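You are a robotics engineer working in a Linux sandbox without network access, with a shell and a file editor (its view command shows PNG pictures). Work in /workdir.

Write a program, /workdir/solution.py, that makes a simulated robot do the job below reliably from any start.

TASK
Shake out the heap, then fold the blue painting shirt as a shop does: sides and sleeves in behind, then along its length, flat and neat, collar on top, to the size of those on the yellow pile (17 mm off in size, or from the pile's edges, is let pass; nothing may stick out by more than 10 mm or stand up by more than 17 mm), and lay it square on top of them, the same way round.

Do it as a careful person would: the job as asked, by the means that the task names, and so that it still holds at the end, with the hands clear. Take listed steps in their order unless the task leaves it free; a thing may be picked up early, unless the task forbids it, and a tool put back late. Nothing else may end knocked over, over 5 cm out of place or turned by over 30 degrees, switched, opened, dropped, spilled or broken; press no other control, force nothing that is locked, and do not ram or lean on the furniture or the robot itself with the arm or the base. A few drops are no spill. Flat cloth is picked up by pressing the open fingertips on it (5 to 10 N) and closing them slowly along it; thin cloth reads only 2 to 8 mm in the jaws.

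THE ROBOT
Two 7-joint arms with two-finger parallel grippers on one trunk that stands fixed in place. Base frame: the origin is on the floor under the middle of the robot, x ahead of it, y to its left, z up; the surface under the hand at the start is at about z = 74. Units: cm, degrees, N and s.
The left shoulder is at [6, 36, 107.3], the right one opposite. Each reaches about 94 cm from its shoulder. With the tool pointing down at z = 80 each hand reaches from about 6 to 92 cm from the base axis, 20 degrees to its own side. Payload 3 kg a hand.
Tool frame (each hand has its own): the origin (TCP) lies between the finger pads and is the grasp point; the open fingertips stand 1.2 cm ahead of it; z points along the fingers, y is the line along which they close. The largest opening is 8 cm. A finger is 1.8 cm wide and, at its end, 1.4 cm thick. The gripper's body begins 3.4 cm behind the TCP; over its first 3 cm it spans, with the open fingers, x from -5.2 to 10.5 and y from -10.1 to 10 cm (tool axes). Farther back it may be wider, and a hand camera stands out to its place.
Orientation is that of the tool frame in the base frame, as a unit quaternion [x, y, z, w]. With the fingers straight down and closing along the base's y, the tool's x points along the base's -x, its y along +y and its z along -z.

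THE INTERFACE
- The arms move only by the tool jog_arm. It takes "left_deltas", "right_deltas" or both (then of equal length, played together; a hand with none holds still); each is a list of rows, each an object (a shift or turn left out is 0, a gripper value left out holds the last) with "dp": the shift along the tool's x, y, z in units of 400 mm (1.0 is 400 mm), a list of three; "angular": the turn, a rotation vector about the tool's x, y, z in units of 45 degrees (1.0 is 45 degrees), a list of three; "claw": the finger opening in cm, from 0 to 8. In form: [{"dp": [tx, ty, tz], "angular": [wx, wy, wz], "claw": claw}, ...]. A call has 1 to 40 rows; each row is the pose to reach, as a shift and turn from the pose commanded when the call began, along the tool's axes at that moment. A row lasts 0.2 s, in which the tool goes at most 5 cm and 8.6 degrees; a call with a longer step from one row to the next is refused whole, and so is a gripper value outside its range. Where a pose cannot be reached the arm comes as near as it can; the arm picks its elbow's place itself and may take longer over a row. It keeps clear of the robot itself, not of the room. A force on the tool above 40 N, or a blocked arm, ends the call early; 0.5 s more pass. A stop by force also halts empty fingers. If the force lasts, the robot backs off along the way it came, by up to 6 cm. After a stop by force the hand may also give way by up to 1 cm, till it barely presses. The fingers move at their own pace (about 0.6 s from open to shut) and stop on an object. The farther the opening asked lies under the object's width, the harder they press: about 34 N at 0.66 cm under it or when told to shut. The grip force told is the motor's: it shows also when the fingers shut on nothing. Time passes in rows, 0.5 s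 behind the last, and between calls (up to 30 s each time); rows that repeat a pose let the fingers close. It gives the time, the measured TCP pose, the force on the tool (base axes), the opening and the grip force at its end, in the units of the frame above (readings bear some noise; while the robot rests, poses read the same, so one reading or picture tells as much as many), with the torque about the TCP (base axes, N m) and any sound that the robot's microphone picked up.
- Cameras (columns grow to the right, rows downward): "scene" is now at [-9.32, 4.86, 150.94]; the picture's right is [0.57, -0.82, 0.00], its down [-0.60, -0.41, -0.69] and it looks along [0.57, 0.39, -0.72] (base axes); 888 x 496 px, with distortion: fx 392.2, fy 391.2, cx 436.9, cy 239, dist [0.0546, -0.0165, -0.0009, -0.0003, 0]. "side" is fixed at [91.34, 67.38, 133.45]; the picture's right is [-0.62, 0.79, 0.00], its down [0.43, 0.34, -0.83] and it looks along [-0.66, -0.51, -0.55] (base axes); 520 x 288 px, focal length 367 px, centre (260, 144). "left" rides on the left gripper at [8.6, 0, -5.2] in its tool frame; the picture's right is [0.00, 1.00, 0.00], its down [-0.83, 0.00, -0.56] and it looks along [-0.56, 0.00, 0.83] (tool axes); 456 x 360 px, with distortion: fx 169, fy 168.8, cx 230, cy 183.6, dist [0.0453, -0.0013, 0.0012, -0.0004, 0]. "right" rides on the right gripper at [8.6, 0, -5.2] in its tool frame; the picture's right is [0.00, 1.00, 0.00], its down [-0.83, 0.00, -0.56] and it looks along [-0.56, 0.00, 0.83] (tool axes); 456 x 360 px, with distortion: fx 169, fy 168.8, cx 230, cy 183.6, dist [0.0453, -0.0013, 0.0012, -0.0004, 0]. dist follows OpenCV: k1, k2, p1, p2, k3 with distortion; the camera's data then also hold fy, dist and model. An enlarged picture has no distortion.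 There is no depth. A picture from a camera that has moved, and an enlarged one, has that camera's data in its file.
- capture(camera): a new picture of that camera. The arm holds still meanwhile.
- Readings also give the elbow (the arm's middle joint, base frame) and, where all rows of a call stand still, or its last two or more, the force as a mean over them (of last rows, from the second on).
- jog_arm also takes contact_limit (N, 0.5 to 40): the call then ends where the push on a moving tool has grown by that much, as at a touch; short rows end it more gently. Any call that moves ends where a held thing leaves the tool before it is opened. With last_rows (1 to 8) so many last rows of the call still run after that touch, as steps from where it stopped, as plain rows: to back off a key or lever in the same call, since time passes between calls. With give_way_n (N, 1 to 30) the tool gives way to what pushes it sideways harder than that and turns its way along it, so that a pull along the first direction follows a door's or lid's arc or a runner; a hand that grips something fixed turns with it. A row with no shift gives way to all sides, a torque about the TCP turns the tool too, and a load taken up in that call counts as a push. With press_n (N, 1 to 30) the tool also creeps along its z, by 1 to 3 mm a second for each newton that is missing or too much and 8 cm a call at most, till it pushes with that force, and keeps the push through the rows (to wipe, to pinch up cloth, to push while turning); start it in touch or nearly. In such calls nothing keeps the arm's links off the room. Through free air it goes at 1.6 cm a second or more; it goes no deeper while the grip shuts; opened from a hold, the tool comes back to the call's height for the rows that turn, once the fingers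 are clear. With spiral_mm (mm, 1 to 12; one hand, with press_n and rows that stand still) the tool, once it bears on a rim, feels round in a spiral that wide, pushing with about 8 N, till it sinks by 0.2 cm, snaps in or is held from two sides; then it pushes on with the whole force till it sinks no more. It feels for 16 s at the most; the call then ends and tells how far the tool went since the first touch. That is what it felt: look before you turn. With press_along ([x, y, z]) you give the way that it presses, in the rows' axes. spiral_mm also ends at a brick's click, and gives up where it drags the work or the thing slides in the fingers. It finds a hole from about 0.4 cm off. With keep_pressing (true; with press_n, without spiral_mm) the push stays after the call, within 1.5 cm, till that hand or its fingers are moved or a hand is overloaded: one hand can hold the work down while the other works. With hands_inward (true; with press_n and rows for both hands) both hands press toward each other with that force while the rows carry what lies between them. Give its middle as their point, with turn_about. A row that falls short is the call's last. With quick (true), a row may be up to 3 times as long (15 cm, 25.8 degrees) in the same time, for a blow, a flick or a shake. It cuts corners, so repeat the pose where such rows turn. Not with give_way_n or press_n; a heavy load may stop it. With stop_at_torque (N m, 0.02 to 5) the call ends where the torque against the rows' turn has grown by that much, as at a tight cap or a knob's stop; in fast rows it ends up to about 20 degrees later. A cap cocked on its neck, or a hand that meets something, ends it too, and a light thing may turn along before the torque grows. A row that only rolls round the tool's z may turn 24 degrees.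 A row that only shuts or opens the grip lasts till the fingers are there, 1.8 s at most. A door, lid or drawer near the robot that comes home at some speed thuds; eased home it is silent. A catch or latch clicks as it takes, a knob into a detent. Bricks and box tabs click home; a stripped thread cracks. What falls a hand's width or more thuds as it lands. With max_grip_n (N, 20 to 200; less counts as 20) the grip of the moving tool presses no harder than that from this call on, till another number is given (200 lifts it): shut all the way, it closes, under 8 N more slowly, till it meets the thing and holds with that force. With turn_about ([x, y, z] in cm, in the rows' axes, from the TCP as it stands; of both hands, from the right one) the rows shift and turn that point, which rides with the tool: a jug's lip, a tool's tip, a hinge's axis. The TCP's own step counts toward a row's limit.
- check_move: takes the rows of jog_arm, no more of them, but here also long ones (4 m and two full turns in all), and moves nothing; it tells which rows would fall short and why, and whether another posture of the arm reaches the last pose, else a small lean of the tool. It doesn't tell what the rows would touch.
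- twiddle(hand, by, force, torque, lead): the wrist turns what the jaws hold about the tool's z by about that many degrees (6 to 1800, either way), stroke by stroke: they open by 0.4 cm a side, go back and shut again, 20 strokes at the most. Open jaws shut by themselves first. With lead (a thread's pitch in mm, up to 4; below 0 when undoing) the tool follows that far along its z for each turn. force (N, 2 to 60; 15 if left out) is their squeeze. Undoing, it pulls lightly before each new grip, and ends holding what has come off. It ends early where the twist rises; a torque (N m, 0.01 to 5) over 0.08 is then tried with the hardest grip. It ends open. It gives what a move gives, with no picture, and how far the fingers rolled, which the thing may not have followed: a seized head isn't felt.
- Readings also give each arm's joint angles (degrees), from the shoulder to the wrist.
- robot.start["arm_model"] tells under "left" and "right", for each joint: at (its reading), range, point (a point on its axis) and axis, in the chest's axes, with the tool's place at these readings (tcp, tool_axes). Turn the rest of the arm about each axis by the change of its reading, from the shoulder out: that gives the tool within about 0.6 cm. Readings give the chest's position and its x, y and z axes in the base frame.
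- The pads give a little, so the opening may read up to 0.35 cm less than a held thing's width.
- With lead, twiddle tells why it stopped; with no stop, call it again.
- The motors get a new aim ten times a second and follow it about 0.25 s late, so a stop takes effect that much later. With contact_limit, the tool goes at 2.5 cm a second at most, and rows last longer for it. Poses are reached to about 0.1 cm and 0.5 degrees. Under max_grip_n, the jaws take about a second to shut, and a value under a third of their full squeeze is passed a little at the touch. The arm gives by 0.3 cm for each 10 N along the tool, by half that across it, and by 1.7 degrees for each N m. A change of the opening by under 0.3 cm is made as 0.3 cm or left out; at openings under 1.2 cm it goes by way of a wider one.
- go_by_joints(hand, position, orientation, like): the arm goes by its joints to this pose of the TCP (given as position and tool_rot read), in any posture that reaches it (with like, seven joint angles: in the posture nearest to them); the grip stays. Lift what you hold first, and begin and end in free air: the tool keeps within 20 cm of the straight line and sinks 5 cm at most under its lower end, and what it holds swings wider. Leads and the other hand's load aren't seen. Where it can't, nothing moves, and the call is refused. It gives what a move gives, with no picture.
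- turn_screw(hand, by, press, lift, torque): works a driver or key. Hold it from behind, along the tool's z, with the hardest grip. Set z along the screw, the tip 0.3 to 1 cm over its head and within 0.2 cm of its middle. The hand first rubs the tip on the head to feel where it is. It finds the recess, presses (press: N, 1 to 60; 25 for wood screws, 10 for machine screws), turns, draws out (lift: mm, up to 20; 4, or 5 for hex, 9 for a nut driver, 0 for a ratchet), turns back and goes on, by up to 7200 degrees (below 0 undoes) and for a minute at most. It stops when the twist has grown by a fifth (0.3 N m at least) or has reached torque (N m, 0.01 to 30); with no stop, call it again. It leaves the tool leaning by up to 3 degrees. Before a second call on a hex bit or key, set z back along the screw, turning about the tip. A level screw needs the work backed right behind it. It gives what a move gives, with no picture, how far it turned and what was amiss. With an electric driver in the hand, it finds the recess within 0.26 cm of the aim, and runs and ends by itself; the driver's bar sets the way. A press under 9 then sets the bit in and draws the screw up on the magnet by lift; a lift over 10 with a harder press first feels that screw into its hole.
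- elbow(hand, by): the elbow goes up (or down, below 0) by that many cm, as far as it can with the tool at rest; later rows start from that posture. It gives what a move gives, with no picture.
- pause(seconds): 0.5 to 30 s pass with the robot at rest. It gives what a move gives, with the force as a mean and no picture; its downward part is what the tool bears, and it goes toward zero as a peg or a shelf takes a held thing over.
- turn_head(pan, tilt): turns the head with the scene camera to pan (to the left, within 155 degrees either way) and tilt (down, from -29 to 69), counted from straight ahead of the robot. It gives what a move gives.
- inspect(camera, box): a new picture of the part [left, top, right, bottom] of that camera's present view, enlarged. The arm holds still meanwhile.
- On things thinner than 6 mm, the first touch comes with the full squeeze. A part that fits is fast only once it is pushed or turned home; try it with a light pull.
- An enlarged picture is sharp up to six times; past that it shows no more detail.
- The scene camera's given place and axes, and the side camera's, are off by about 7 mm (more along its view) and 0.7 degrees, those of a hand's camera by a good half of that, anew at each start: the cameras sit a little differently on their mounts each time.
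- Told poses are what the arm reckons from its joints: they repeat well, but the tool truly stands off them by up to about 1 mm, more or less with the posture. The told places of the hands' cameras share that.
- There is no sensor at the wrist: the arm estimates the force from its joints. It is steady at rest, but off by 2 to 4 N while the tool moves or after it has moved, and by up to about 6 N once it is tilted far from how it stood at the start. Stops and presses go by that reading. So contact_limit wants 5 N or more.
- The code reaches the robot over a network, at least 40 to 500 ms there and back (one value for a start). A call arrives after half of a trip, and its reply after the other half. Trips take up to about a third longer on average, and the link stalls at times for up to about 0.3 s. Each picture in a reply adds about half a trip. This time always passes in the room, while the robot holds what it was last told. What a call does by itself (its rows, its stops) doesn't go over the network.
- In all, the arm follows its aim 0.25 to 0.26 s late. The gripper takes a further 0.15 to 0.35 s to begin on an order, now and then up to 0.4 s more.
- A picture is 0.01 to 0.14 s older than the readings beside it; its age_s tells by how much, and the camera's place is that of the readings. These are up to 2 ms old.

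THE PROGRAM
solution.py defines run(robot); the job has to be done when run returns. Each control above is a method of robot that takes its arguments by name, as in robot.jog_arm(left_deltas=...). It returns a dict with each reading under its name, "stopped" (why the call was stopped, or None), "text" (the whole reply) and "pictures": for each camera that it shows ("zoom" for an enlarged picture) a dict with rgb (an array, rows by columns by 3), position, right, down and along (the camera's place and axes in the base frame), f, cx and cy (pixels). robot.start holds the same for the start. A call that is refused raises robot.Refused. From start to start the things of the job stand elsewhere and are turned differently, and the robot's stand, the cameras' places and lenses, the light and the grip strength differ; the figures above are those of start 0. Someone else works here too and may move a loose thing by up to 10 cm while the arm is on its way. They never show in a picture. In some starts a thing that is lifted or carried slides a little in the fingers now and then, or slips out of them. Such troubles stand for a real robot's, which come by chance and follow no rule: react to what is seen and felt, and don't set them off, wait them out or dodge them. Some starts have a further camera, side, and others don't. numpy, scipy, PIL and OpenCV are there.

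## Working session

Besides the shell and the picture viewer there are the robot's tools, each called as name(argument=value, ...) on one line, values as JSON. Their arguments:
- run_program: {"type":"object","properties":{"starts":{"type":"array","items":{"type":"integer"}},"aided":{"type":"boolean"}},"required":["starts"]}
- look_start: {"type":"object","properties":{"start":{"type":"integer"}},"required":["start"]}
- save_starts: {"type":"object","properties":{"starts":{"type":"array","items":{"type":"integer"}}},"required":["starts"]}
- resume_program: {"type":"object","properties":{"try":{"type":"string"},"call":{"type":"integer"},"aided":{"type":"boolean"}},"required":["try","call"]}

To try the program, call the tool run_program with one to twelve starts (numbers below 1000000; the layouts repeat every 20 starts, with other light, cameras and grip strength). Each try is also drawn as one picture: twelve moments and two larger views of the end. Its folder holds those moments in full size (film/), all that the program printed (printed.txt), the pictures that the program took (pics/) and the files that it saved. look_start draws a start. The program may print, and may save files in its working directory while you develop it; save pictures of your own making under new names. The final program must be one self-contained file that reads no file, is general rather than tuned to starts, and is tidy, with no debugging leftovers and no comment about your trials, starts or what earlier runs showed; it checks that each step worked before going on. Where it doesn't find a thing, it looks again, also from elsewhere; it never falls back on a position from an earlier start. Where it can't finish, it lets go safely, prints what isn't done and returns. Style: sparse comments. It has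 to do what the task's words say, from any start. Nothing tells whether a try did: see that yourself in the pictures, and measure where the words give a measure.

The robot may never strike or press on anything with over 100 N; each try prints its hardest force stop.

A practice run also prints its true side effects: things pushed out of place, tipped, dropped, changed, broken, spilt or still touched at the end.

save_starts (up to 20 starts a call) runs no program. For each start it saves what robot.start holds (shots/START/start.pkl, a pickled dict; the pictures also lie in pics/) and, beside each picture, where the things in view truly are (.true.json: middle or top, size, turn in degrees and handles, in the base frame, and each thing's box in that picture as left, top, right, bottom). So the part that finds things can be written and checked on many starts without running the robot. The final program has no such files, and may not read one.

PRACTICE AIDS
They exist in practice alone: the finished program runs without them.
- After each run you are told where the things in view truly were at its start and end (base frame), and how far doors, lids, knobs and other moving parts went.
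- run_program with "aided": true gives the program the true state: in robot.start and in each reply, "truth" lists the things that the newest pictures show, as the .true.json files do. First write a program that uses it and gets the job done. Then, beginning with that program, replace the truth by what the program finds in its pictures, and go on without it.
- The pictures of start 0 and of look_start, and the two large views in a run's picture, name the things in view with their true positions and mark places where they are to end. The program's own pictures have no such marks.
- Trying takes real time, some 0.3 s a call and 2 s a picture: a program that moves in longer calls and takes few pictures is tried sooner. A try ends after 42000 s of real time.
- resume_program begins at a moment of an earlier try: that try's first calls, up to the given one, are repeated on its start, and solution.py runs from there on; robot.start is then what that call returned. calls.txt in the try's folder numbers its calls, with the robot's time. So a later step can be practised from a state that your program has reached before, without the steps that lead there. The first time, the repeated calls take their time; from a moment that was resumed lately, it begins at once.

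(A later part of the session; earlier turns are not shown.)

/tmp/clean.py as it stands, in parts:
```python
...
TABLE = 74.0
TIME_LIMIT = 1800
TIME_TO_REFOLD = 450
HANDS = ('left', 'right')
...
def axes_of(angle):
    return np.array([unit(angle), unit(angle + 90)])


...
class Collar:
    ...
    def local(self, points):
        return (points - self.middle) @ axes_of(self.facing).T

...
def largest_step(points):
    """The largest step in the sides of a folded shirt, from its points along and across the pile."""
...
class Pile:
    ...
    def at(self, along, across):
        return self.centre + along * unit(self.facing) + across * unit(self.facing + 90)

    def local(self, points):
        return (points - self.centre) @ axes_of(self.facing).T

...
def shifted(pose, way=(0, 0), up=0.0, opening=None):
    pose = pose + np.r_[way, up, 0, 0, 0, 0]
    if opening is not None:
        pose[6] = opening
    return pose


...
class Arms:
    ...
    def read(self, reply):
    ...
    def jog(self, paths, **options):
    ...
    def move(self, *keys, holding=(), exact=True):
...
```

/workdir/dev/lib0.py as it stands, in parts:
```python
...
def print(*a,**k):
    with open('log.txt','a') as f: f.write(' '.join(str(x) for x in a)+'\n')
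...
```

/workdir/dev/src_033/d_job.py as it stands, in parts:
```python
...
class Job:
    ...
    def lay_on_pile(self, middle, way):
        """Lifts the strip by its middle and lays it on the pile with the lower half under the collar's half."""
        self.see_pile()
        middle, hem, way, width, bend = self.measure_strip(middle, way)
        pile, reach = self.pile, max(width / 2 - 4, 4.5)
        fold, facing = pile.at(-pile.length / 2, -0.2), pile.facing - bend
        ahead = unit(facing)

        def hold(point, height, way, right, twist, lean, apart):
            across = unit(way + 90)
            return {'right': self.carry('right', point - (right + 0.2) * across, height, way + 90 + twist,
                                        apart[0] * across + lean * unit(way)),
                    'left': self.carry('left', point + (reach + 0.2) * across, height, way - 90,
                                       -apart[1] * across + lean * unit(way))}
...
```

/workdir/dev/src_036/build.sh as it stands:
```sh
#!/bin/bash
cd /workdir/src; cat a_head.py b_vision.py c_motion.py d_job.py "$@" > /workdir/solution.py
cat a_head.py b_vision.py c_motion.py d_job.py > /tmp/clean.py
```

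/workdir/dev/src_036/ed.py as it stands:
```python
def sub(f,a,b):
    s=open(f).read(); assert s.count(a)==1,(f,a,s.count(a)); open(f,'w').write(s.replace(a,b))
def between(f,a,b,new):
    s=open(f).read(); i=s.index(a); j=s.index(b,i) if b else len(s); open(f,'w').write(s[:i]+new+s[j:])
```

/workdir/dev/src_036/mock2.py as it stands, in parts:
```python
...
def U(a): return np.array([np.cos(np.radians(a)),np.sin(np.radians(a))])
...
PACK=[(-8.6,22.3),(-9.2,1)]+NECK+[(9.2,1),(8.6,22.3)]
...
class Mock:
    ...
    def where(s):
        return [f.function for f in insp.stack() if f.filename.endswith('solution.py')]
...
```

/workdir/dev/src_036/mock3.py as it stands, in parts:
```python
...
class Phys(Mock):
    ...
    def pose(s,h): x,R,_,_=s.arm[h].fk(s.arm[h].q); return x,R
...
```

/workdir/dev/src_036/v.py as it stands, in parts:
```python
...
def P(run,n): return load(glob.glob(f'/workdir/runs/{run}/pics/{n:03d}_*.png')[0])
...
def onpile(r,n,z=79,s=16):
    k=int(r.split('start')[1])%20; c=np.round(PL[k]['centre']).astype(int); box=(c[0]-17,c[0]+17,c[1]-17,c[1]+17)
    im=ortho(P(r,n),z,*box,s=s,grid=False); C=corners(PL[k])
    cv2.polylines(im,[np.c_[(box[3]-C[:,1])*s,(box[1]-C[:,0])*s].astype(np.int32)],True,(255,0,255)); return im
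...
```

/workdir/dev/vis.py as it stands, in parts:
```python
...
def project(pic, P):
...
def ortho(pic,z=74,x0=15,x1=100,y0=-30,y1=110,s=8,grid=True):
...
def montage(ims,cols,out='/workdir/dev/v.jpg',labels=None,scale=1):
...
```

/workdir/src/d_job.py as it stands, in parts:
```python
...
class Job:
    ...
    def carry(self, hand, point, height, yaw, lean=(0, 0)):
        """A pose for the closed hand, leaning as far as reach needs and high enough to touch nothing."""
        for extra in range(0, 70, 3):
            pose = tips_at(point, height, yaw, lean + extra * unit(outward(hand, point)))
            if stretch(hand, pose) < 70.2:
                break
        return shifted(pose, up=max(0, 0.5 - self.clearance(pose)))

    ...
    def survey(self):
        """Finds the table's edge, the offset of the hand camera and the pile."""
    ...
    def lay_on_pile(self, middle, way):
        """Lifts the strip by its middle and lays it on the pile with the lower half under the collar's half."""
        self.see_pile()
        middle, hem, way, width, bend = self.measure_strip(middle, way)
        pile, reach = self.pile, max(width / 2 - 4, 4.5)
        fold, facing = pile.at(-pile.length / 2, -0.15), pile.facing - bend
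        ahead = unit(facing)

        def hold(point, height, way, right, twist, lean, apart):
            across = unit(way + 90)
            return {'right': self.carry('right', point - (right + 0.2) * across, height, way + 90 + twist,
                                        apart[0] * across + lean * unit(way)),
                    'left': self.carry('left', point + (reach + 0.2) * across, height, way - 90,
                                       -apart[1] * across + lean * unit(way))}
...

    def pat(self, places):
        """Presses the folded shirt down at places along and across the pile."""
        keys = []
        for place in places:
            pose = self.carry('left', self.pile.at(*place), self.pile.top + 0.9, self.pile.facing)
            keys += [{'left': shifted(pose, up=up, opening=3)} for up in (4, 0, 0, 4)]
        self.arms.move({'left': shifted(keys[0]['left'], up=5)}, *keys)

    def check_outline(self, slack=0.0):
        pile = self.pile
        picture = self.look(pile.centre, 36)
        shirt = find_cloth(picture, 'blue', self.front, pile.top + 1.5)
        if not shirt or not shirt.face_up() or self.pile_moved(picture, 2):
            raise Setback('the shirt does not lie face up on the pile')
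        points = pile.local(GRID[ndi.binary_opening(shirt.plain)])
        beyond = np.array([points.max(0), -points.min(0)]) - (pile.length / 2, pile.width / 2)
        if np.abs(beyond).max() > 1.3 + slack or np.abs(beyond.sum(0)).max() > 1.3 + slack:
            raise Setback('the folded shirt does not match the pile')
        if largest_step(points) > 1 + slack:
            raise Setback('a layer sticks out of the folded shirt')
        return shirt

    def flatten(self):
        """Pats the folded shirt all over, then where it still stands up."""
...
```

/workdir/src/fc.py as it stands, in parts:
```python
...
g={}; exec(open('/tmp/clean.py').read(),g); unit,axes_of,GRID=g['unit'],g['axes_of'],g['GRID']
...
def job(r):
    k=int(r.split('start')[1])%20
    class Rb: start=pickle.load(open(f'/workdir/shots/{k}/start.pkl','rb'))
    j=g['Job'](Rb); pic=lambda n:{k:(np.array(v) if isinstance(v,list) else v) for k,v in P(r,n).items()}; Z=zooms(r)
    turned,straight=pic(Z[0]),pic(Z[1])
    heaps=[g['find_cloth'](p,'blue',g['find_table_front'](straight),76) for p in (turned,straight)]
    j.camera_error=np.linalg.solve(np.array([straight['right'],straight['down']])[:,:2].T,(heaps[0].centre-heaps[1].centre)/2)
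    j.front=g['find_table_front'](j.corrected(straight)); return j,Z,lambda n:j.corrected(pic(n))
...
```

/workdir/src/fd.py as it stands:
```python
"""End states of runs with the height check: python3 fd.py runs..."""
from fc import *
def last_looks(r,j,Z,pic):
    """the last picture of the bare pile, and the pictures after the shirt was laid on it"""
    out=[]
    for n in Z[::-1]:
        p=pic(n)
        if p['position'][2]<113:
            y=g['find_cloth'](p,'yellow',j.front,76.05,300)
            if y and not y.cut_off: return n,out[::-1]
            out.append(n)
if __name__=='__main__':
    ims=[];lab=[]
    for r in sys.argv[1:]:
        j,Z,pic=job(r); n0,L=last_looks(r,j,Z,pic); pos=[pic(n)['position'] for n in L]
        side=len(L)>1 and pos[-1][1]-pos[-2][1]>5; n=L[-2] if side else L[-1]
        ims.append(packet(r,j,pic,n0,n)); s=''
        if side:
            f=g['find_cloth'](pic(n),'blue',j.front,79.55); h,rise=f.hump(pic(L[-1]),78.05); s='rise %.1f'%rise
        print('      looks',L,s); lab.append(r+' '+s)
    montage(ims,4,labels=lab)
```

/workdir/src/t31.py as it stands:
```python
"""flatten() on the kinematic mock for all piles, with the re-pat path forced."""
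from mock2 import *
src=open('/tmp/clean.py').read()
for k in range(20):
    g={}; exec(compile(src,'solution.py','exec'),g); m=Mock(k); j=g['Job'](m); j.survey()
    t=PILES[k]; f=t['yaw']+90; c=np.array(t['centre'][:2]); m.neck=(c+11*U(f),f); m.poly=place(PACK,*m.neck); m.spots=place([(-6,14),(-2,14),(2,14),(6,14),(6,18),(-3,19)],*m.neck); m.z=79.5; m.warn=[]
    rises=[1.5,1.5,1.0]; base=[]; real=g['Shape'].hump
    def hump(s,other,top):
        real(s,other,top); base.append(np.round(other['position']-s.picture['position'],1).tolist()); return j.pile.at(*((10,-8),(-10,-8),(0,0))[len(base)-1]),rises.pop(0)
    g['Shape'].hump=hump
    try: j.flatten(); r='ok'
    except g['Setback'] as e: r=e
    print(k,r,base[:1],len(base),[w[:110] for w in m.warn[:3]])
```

View /workdir/dev/v.jpg

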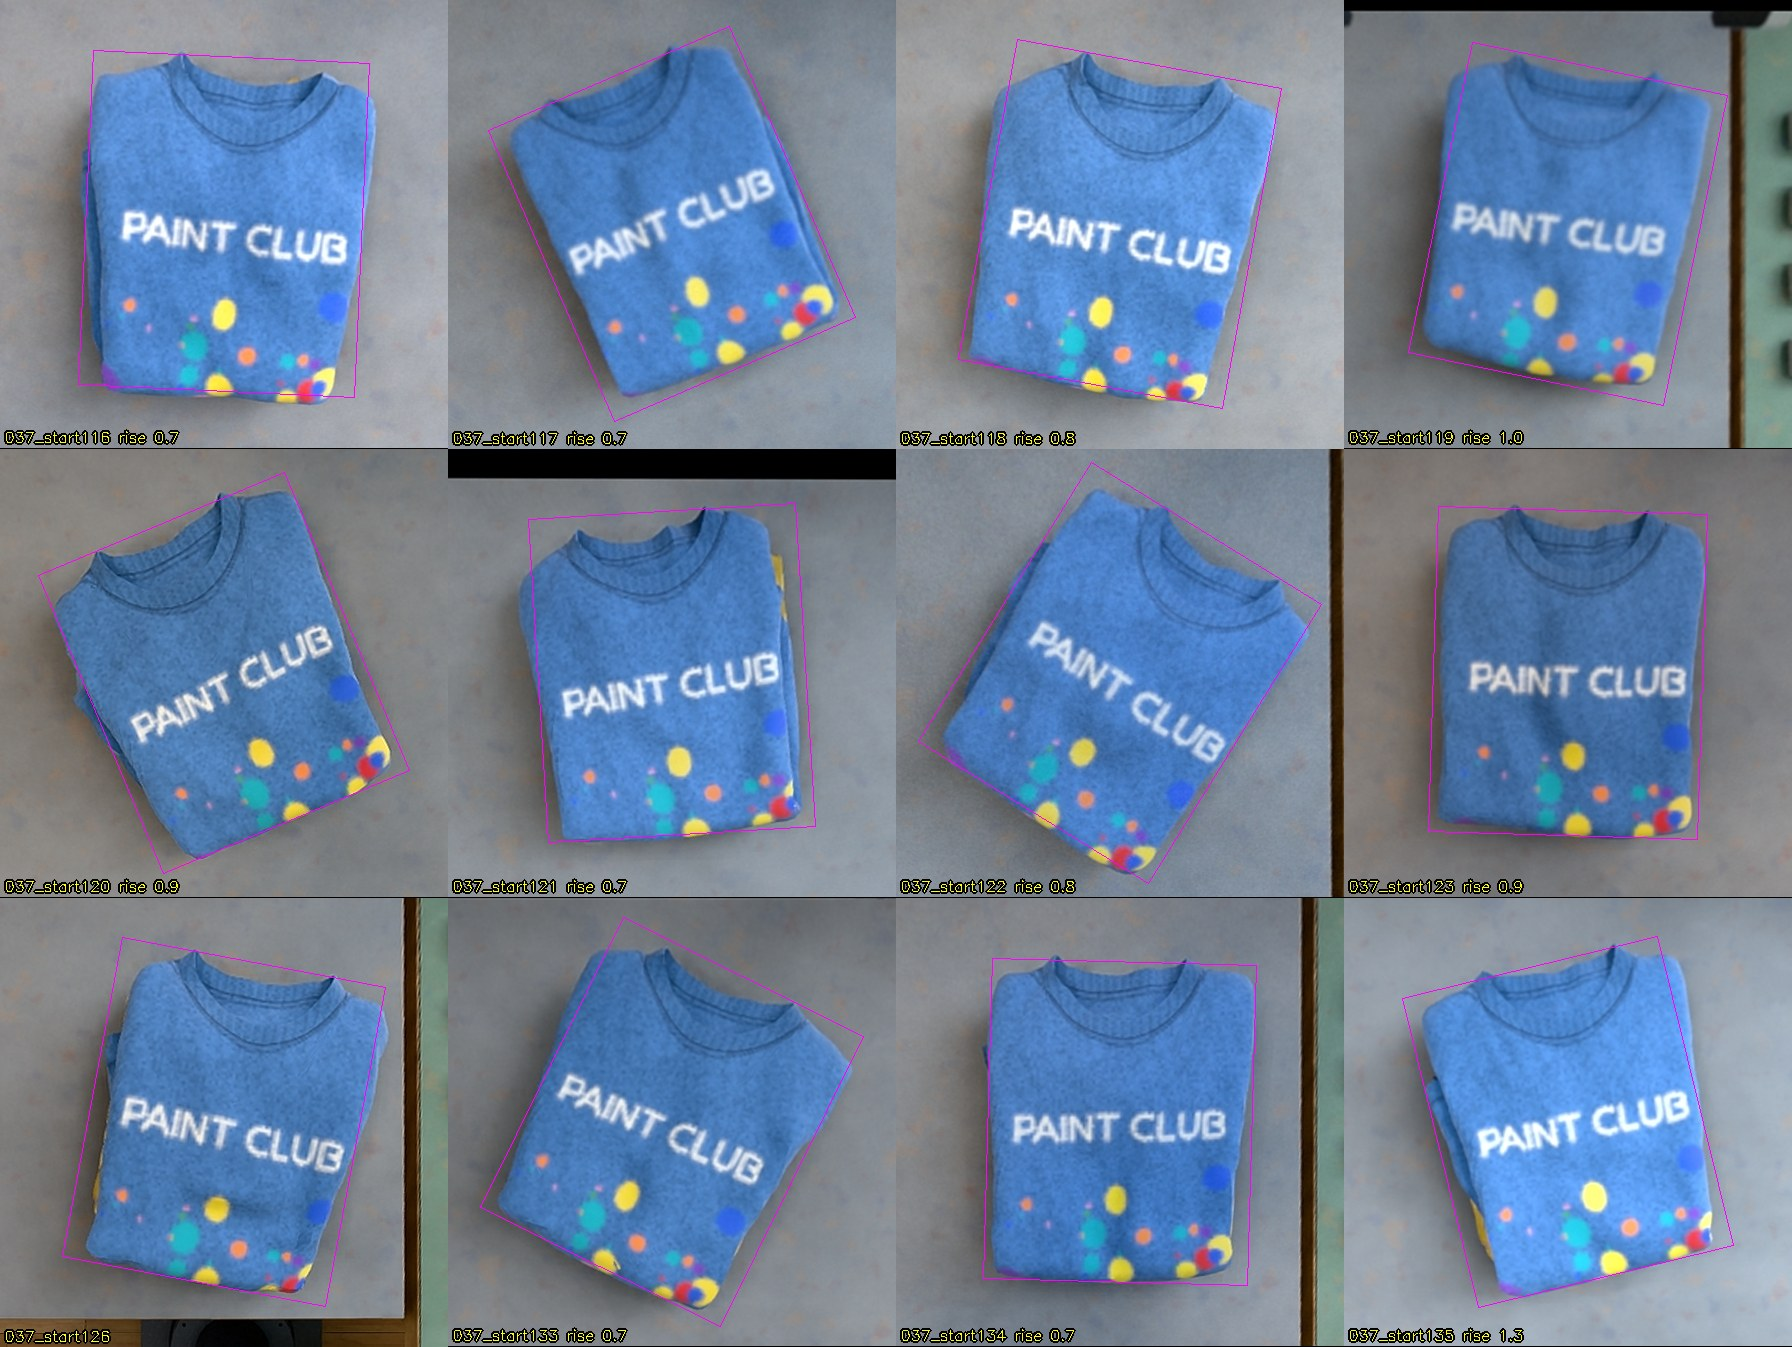

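```bash
cd /workdir; for s in 126 134; do echo == $s; awk '{printf "%s:%s:%s ", $1,$2,$4}' runs/037_start$s/calls.txt | tr ' ' '\n' | sed -n '8,20p;88,125p' | tr '\n' ' '; echo; done; echo; tail -14 runs/037_start126/calls.txt | tr '\n' ';'; echo; ls runs/037_start134/pics | grep png | tr '\n' ' '; echo; ls runs/037_start117/pics | grep png | tr '\n' ' '; echo; stat -c '%y %n' runs/037*/printed.txt | cut -c12-19,36-; for r in 029_start0 022_start9 035_start63 034_start80 030_start37; do echo -n "$r "; grep -o "^#[0-9]* t=[0-9.]* r=[0-9]*" runs/$r/printed.txt | tail -1; done; nproc; cat src/y_pat.py src/y_res.py
```

```text
== 126
8:17.0:capture 9:20.9:jog_arm 10:21.1:inspect 11:23.9:jog_arm 12:29.3:jog_arm 13:33.9:jog_arm 14:34.1:inspect 15:34.9:check_move 16:40.2:jog_arm 17:42.2:jog_arm 18:51.1:jog_arm 19:56.9:jog_arm 20:58.0:jog_arm 88:276.8:check_move 89:281.8:jog_arm 90:291.3:jog_arm 91:295.3:jog_arm 92:301.1:jog_arm 93:303.0:jog_arm 94:308.0:jog_arm 95:308.3:inspect 96:317.5:jog_arm 97:320.0:jog_arm 98:323.5:jog_arm 99:327.1:jog_arm 100:327.3:inspect 101:327.8:capture 102:332.0:jog_arm 103:334.4:go_by_joints 104:334.7:inspect 105:335.7:check_move 106:340.3:jog_arm 107:344.0:jog_arm 108:353.2:jog_arm 109:358.9:jog_arm 110:361.7:jog_arm 111:365.7:jog_arm 112:370.7:jog_arm 113:372.8:jog_arm 114:376.5:jog_arm 115:376.8:inspect 116:377.7:check_move 117:382.4:jog_arm 118:390.4:jog_arm 119:395.3:jog_arm 120:398.8:jog_arm 121:401.0:jog_arm 122:405.7:jog_arm 123:408.2:jog_arm 124:412.6:jog_arm 125:412.9:inspect 
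== 134
8:16.1:capture 9:19.1:jog_arm 10:19.2:inspect 11:21.2:jog_arm 12:26.5:jog_arm 13:30.1:jog_arm 14:30.3:inspect 15:30.9:check_move 16:35.4:jog_arm 17:37.2:jog_arm 18:40.7:jog_arm 19:46.4:jog_arm 20:47.4:jog_arm 88:289.9:jog_arm 89:293.1:jog_arm 90:297.1:jog_arm 91:297.2:inspect 92:297.6:capture 93:301.4:jog_arm 94:301.6:inspect 95:302.9:check_move 96:308.0:jog_arm 97:310.9:jog_arm 98:319.9:jog_arm 99:325.6:jog_arm 100:327.5:jog_arm 101:331.8:jog_arm 102:336.6:jog_arm 103:338.7:jog_arm 104:342.3:jog_arm 105:342.4:inspect 106:343.2:check_move 107:347.8:jog_arm 108:351.6:jog_arm 109:355.5:jog_arm 110:358.0:jog_arm 111:360.2:jog_arm 112:365.0:jog_arm 113:368.0:jog_arm 114:371.5:jog_arm 115:376.4:go_by_joints 116:376.5:inspect 117:377.5:check_move 118:382.4:jog_arm 119:387.4:jog_arm 120:392.9:jog_arm 121:397.1:jog_arm 122:402.0:jog_arm 123:404.0:jog_arm 124:407.1:jog_arm 125:407.2:inspect 

425 1475.4 s inspect;426 1476.4 s check_move;427 1481.1 s jog_arm;428 1489.9 s jog_arm;429 1493.9 s jog_arm;430 1497.6 s jog_arm;431 1499.4 s jog_arm;432 1504.8 s jog_arm;433 1508.0 s go_by_joints;434 1508.2 s inspect;435 1517.5 s jog_arm;436 1521.0 s jog_arm;437 1524.5 s jog_arm;438 1525.7 s jog_arm;
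000_left.png 000_right.png 000_scene.png 000_side.png 005_zoom.png 009_zoom.png 010_left.png 013_zoom.png 018_zoom.png 034_zoom.png 050_zoom.png 062_zoom.png 074_zoom.png 083_zoom.png 085_zoom.png 094_zoom.png 102_zoom.png 104_zoom.png 114_zoom.png 120_zoom.png 121_left.png 123_zoom.png 137_zoom.png 149_zoom.png 160_zoom.png 171_zoom.png 181_zoom.png 193_zoom.png 204_zoom.png 214_zoom.png 224_zoom.png 235_zoom.png 245_zoom.png 255_zoom.png 262_zoom.png 264_zoom.png 272_zoom.png 279_zoom.png 281_zoom.png 290_zoom.png 294_zoom.png 296_zoom.png 
000_left.png 000_right.png 000_scene.png 000_side.png 005_zoom.png 009_zoom.png 010_left.png 013_zoom.png 018_zoom.png 033_zoom.png 046_zoom.png 059_zoom.png 072_zoom.png 085_zoom.png 096_zoom.png 108_zoom.png 117_zoom.png 125_zoom.png 127_zoom.png 135_zoom.png 143_zoom.png 145_zoom.png 153_zoom.png 156_zoom.png 165_zoom.png 167_zoom.png 178_zoom.png 181_zoom.png 182_left.png 184_zoom.png 197_zoom.png 208_zoom.png 218_zoom.png 230_zoom.png 240_zoom.png 251_zoom.png 261_zoom.png 271_zoom.png 279_zoom.png 281_zoom.png 288_zoom.png 296_zoom.png 298_zoom.png 307_zoom.png 312_zoom.png 314_zoom.png 
01:55:05 runs/037_start116/printed.txt
03:41:36 runs/037_start117/printed.txt
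02:00:46 runs/037_start118/printed.txt
01:51:33 runs/037_start119/printed.txt
02:17:54 runs/037_start120/printed.txt
01:54:47 runs/037_start121/printed.txt
02:07:30 runs/037_start122/printed.txt
01:56:59 runs/037_start123/printed.txt
05:56:11 runs/037_start126/printed.txt
02:15:58 runs/037_start133/printed.txt
03:37:56 runs/037_start134/printed.txt
02:00:07 runs/037_start135/printed.txt
029_start0 #14 t=182.6 r=2702
022_start9 #45 t=206.8 r=1489
035_start63 #107 t=311.9 r=4204
034_start80 #109 t=317.1 r=3229
030_start37 #111 t=389.2 r=6212
2

SNAP = {}


def stage(robot):
    job = Job(robot)
    job.front = 34.6
    arms = job.arms
    c, f, top = np.array([69., 7.1]), -16, 78.2
    ahead, across = unit(f), unit(f + 90)
    keys = []
    for s, lateral in ((-2, 4.5), (2, 4.5), (6, 4.5), (6, -4.5), (2, -4.5), (-2, -4.5), (1, 0), (4.5, 0)):
        p = c + s * ahead + lateral * across
        keys += [{'left': tips_at(p, top + h, f, (0, 0), 3)} for h in (5, 1.0, 1.0, 5)]
    arms.move(*keys)
    stereo(job, c, top + 2)
    keys = [{'left': tips_at(c + 7 * ahead + lateral * across, top + h, f + 90, (0, 0), 3), 'step': step}
            for lateral, h, step in ((13.5, 6, 4.5), (13.5, -0.7, 4), (10.6, -0.7, 1), (10.6, -0.7, 1), (12.5, 0, 2), (12.5, 6, 4))]
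    arms.move(*keys)
    stereo(job, c, top + 2)
    print(job.look(c, 36)['f'])

SNAP = {'lay_by_shoulders/shake': ['scene']}


def make(robot, front, err, centre, facing, length, width, top):
    job = Job(robot)
    job.front, job.camera_error = front, np.array(err)
    p = job.pile = Pile.__new__(Pile)
    p.top, p.centre, p.facing, p.length, p.width = top, np.array(centre), facing, length, width
    p.hull = cv2.convexHull(np.array([p.at(a * length / 2, b * width / 2) for a in (-1, 1) for b in (-1, 1)], np.float32))
    return job


def job0(robot):
    return make(robot, 34.6, [-0.039, 0.096], [59.12, 10.2], 23.26, 22.9, 19.06, 78.05)


def seen(job, misfit=16):
    shirt = job.see_shirt(WORK_AREA - (0, 4))
    collar = find_collar(shirt, misfit)
    print('   collar', collar and (round(collar.misfit, 1), collar.face_up, [len(s) / 4 for s in collar.shoulders], collar.middle.round(1), round(collar.facing)))
    return shirt, collar
```

```bash
cd /workdir/src; cat > t33.py <<'EOF'
from fd import *
from vis import project
T={116:([57.9,6.6],-93,[[64.0,12.0,78.8],[61.9,4.2,78.6],[62.1,10.8,79.0],[64.5,2.6,78.8]]),
117:([62.9,8.9],-67,[[66.9,14.9,79.3],[69.9,7.4,78.9],[65.2,10.9,78.6],[69.6,4.6,79.9]]),
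118:([61,8],-101,[[67.1,10.7,79.0],[64.7,3.8,78.8],[64.8,11.2,79.5],[67.1,5.5,78.7]]),
119:([64.8,.7],-101,[[75.6,6.5,78.8],[70.7,-1.4,78.9],[68.9,2.6,79.1],[67.5,-3.8,80.5]]),
120:([59.2,10.1],-67,[[60.7,22.4,77.2],[66.9,9.6,78.8],[61.5,15.9,78.6],[65.2,7.6,80.4]]),
121:([68.3,8.8],-86,[[76.1,14.3,78.7],[75.8,6.8,78.9],[71.6,12.4,79.2],[74.3,7.1,79.6]]),
122:([56.7,4],-122,[[65.0,6.3,78.6],[61.4,0.3,78.5],[60.8,5.5,78.9],[57.9,-2.1,79.6]]),
123:([64.2,7.8],-92,[[69.7,13.0,79.4],[70.9,5.2,78.6],[68.3,7.8,78.8],[67.3,3.3,79.9]]),
126:([51.3,1.6],-101,[[58.2,5.1,78.6],[58.3,-2.9,78.6],[57.3,3.6,78.5],[54.3,-5.3,80.0]]),
133:([66.2,7],-117,[[76.4,9.5,79.0],[70.9,0.0,78.8],[71.6,8.1,78.5],[69.5,2.5,79.4]]),
134:([62.5,1.9],-92,[[68.5,9.9,79.3],[69.6,-0.3,78.8],[66.6,6.0,78.7],[66.5,-2.7,80.0]]),
135:([63.7,7.3],-77,[[69.0,13.2,78.8],[70.9,6.9,78.4],[67.1,11.7,78.7],[71.1,3.2,79.5]])}
for s,(c,y,C) in T.items(): print(s,((np.array(C)[:,:2]-c)@axes_of(y+90).T).round(1).tolist())
r='037_start120'; j,Z,pic=job(r); n0,L=last_looks(r,j,Z,pic); ims=[]
p=g['Pile'](g['find_cloth'](pic(n0),'yellow',j.front,76.05),78.05); f=g['find_cloth'](pic(L[-2]),'blue',j.front,79.55); l=p.local(f.outline)
print('left edge',[(a,round(float(l[np.abs(l[:,0]-a)<.3,1].max()),1)) for a in range(9,-10,-1)])
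for n in L:
    P_=pic(n); u=project(P_,np.array([60.7,22.4,77.2])); im=P_['rgb'].copy(); x,y=u.astype(int); im=cv2.resize(im[max(0,y-60):y+90,max(0,x-50):x+80],None,fx=4,fy=4,interpolation=cv2.INTER_CUBIC); cv2.circle(im,(200,240),10,(255,0,0),1); ims.append(im)
montage(ims,3,labels=L)
EOF
python3 t33.py
```

```text
116 [[5.8, 5.7], [4.1, -2.2], [4.0, 4.4], [6.8, -3.6]]
117 [[6.0, 4.0], [5.9, -4.1], [2.9, 0.9], [4.5, -6.6]]
118 [[5.5, 3.8], [4.4, -3.4], [3.1, 3.9], [6.5, -1.3]]
119 [[9.5, 7.8], [6.2, -0.9], [3.7, 2.6], [3.5, -3.9]]
120 [[6.2, 10.7], [6.9, -3.5], [4.4, 4.4], [4.5, -4.6]]
121 [[8.2, 4.9], [7.3, -2.5], [3.5, 3.4], [5.9, -2.1]]
122 [[5.8, 6.3], [5.9, -0.6], [2.7, 3.4], [4.3, -4.5]]
123 [[5.3, 5.4], [6.8, -2.4], [4.1, 0.1], [3.3, -4.4]]
126 [[6.1, 4.8], [7.7, -3.1], [5.5, 3.1], [4.3, -6.2]]
133 [[8.0, 6.9], [7.4, -4.1], [4.3, 3.4], [5.0, -2.5]]
134 [[5.7, 8.2], [7.2, -2.0], [4.0, 4.2], [4.2, -4.5]]
135 [[6.5, 4.6], [6.9, -2.0], [4.3, 3.5], [6.3, -5.7]]
left edge [(9, 9.4), (8, 9.7), (7, 9.7), (6, 9.8), (5, 9.8), (4, 9.8), (3, 10.2), (2, 10.7), (1, 11.1), (0, 10.2), (-1, 10.0), (-2, 9.7), (-3, 9.3), (-4, 9.1), (-5, 8.8), (-6, 8.6), (-7, 8.5), (-8, 8.4), (-9, 8.1)]
```

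View /workdir/dev/v.jpg

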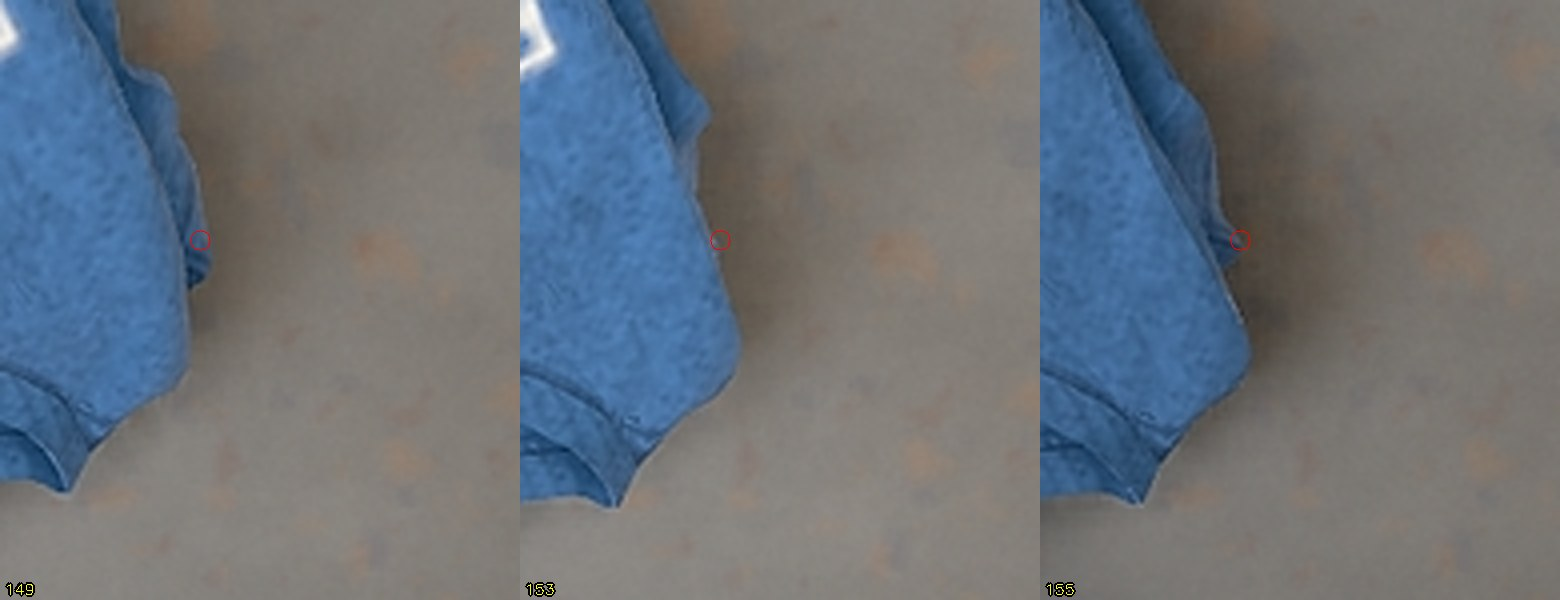

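View /workdir/runs/037_start117/film.png

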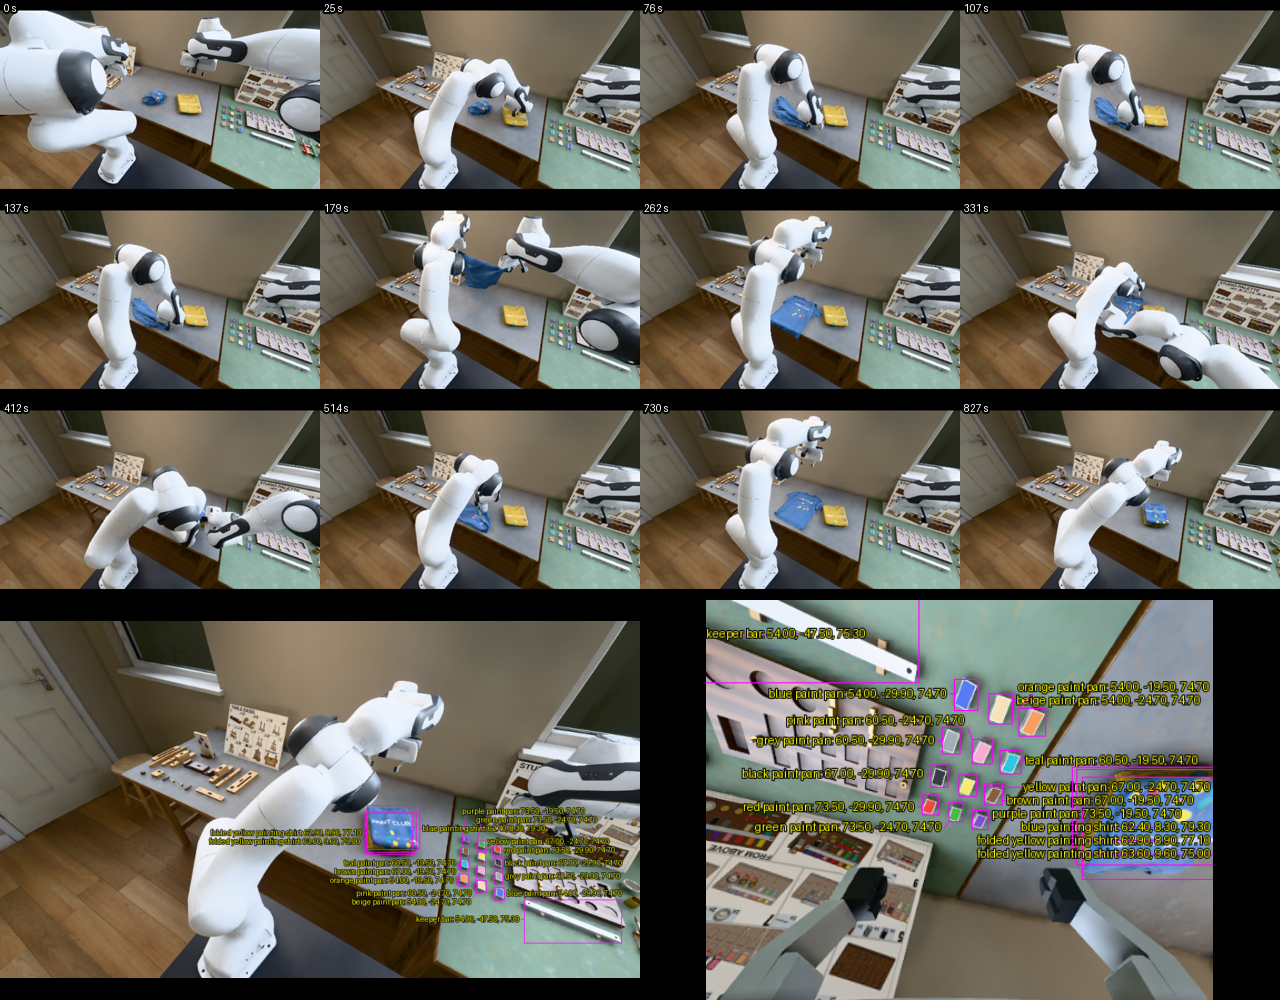

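```bash
cd /workdir/src; python3 - <<'EOF'
from ed import *
between('d_job.py','    def pat(self, places):','    def check_outline','''    def pat(self, places):
        """Presses the folded shirt down at places along and across the pile, less deep where that is stopped."""
        for height in (1.25, 1.8):
            poses = [self.carry('left', self.pile.at(*place), self.pile.top + height, self.pile.facing)
                     for place in places]
            keys = [{'left': shifted(pose, up=up, opening=3)} for pose in poses for up in (4, 0, 0, 4)]
            try:
                return self.arms.move({'left': shifted(keys[0]['left'], up=5)}, *keys)
            except Setback:
                self.arms.move({'left': shifted(self.arms.pose['left'], up=5)}, exact=False)

''')
sub('d_job.py','largest_step(points) > 1 + slack','largest_step(points) > 0.75 + slack')
sub('d_job.py','pile.at(-pile.length / 2, -0.15)','pile.at(-pile.length / 2, -0.2)')
EOF
./build.sh; awk 'length>120' ../solution.py
cat > t34.py <<'EOF'
"""flatten() on the kinematic mock with a force stop put into the first pat."""
from mock2 import *
src=open('/tmp/clean.py').read()
for k in (6,14,1):
    g={}; exec(compile(src,'solution.py','exec'),g); m=Mock(k); j=g['Job'](m); j.survey()
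    t=PILES[k]; f=t['yaw']+90; c=np.array(t['centre'][:2]); m.neck=(c+11*U(f),f); m.poly=place(PACK,*m.neck); m.spots=place([(-6,14),(-2,14),(2,14),(6,14),(6,18),(-3,19)],*m.neck); m.z=79.5; m.warn=[]
    g['Shape'].hump=lambda s,o,t:(j.pile.centre,1.0); jog=m.jog_arm; left=[1]; log=[]
    def stop(left_deltas=None,**kw):
        hit='pat' in m.where() and left and left.pop()
        r=jog(left_deltas=left_deltas[:9] if hit else left_deltas,**kw); log.append((len(left_deltas),round(r['left_position'][2],1)))
        return dict(r,stopped='force') if hit else r
    m.jog_arm=stop; j.flatten(); print(k,'ok',log,m.warn)
EOF
python3 t34.py; python3 t31.py | cut -c1-60 | sort -k2 | uniq -c -f1; awk '{printf "%s:%s:%s ", $1,$2,$4}' ../runs/037_start117/calls.txt | tr ' ' '\n' | sed -n '120,162p' | tr '\n' ' '; echo; grep -h "^front" ../runs/03[1-5]*/printed.txt | awk '{printf "%.2f ", $NF}'
```

```text
6 ok [(7, 102.3), (40, 84.8), (2, 89.8), (40, 81.3), (25, 85.3), (7, 102.3), (4, 102.3)] []
14 ok [(7, 102.3), (40, 84.8), (2, 89.8), (40, 81.3), (25, 85.3), (6, 102.3), (4, 102.3)] []
1 ok [(7, 102.3), (40, 84.8), (2, 89.8), (40, 81.3), (25, 85.3), (6, 102.3), (4, 102.3)] []
     20 0 ok [[-0.3, 9.3, 0.0]] 3 []
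120:364.3:inspect 121:367.6:jog_arm 122:367.7:inspect 123:368.3:check_move 124:373.8:jog_arm 125:378.1:jog_arm 126:378.9:jog_arm 127:379.5:jog_arm 128:385.9:jog_arm 129:390.4:jog_arm 130:390.4:inspect 131:393.0:jog_arm 132:393.0:inspect 133:393.8:check_move 134:398.7:jog_arm 135:403.5:jog_arm 136:404.2:jog_arm 137:408.6:jog_arm 138:412.0:jog_arm 139:414.3:jog_arm 140:418.8:jog_arm 141:421.2:go_by_joints 142:421.3:inspect 143:424.0:jog_arm 144:426.7:go_by_joints 145:426.8:inspect 146:427.1:capture 147:429.8:jog_arm 148:429.8:inspect 149:430.5:check_move 150:435.1:jog_arm 151:437.8:jog_arm 152:446.6:jog_arm 153:452.1:jog_arm 154:454.3:jog_arm 155:458.3:jog_arm 156:463.2:jog_arm 157:465.2:jog_arm 158:467.9:jog_arm 159:468.0:inspect 160:468.5:check_move 161:472.8:jog_arm 162:476.0:jog_arm 
77.89 77.92 78.10 78.01 78.08 78.10 78.00 77.77 77.79 78.00 78.00 77.98 78.07 77.99 77.97 78.06 78.17 78.06 78.05 78.09 
```

```bash
cd /workdir/src; python3 - <<'EOF'
from v import *
r='037_start117'; ns=[33,46,59,72,85,96,145,156,167]
montage([ortho(P(r,n),74.3,32,86,8,72,s=5) for n in ns]+[onpile(r,178,s=8)],5,labels=ns+[178])
EOF
```

```text
(no output)
```

View /workdir/dev/v.jpg

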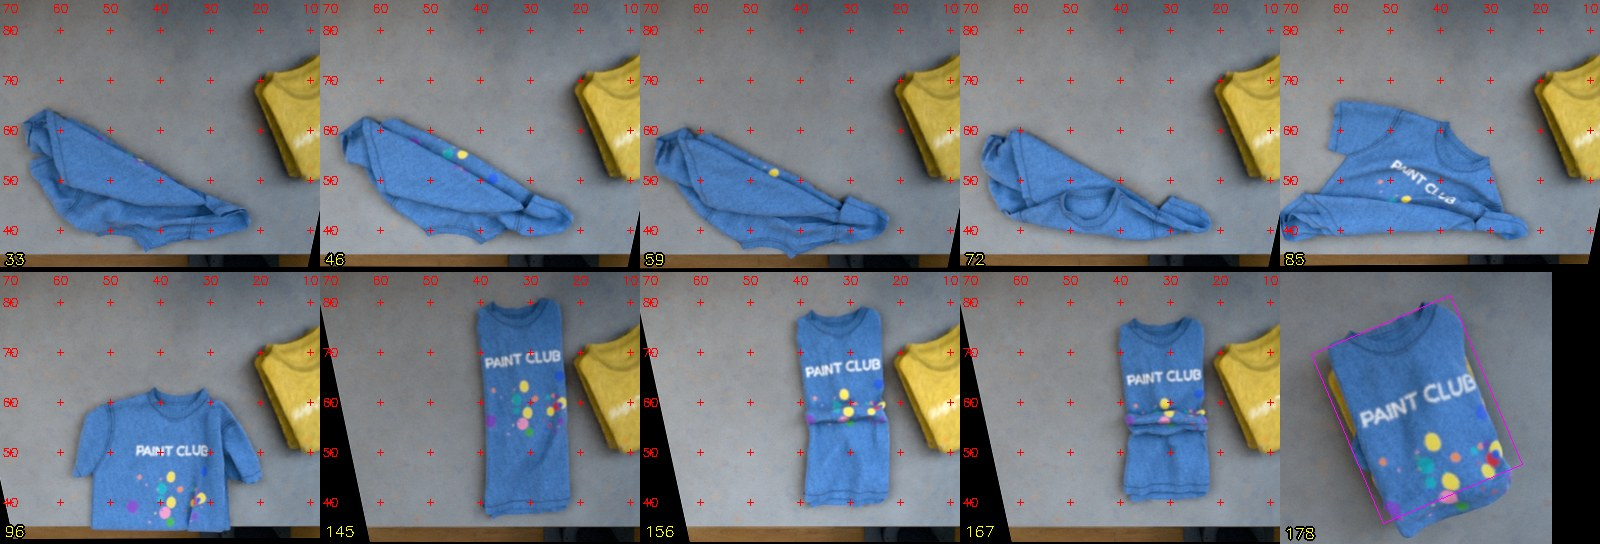

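```bash
cd /workdir/src; ./build.sh; mkdir -p ../dev/src_038; cp a_head.py b_vision.py c_motion.py d_job.py ../dev/src_038/; sed -i 's/^TIME_LIMIT = 1800$/TIME_LIMIT = 690/; s/^TIME_TO_REFOLD = 450$/TIME_TO_REFOLD = 240/' ../solution.py; diff /tmp/clean.py ../solution.py; python3 -c "import ast;ast.parse(open('/workdir/solution.py').read())"
```

```text
17,18c17,18
< TIME_LIMIT = 1800
< TIME_TO_REFOLD = 450
---
> TIME_LIMIT = 690
> TIME_TO_REFOLD = 240
```

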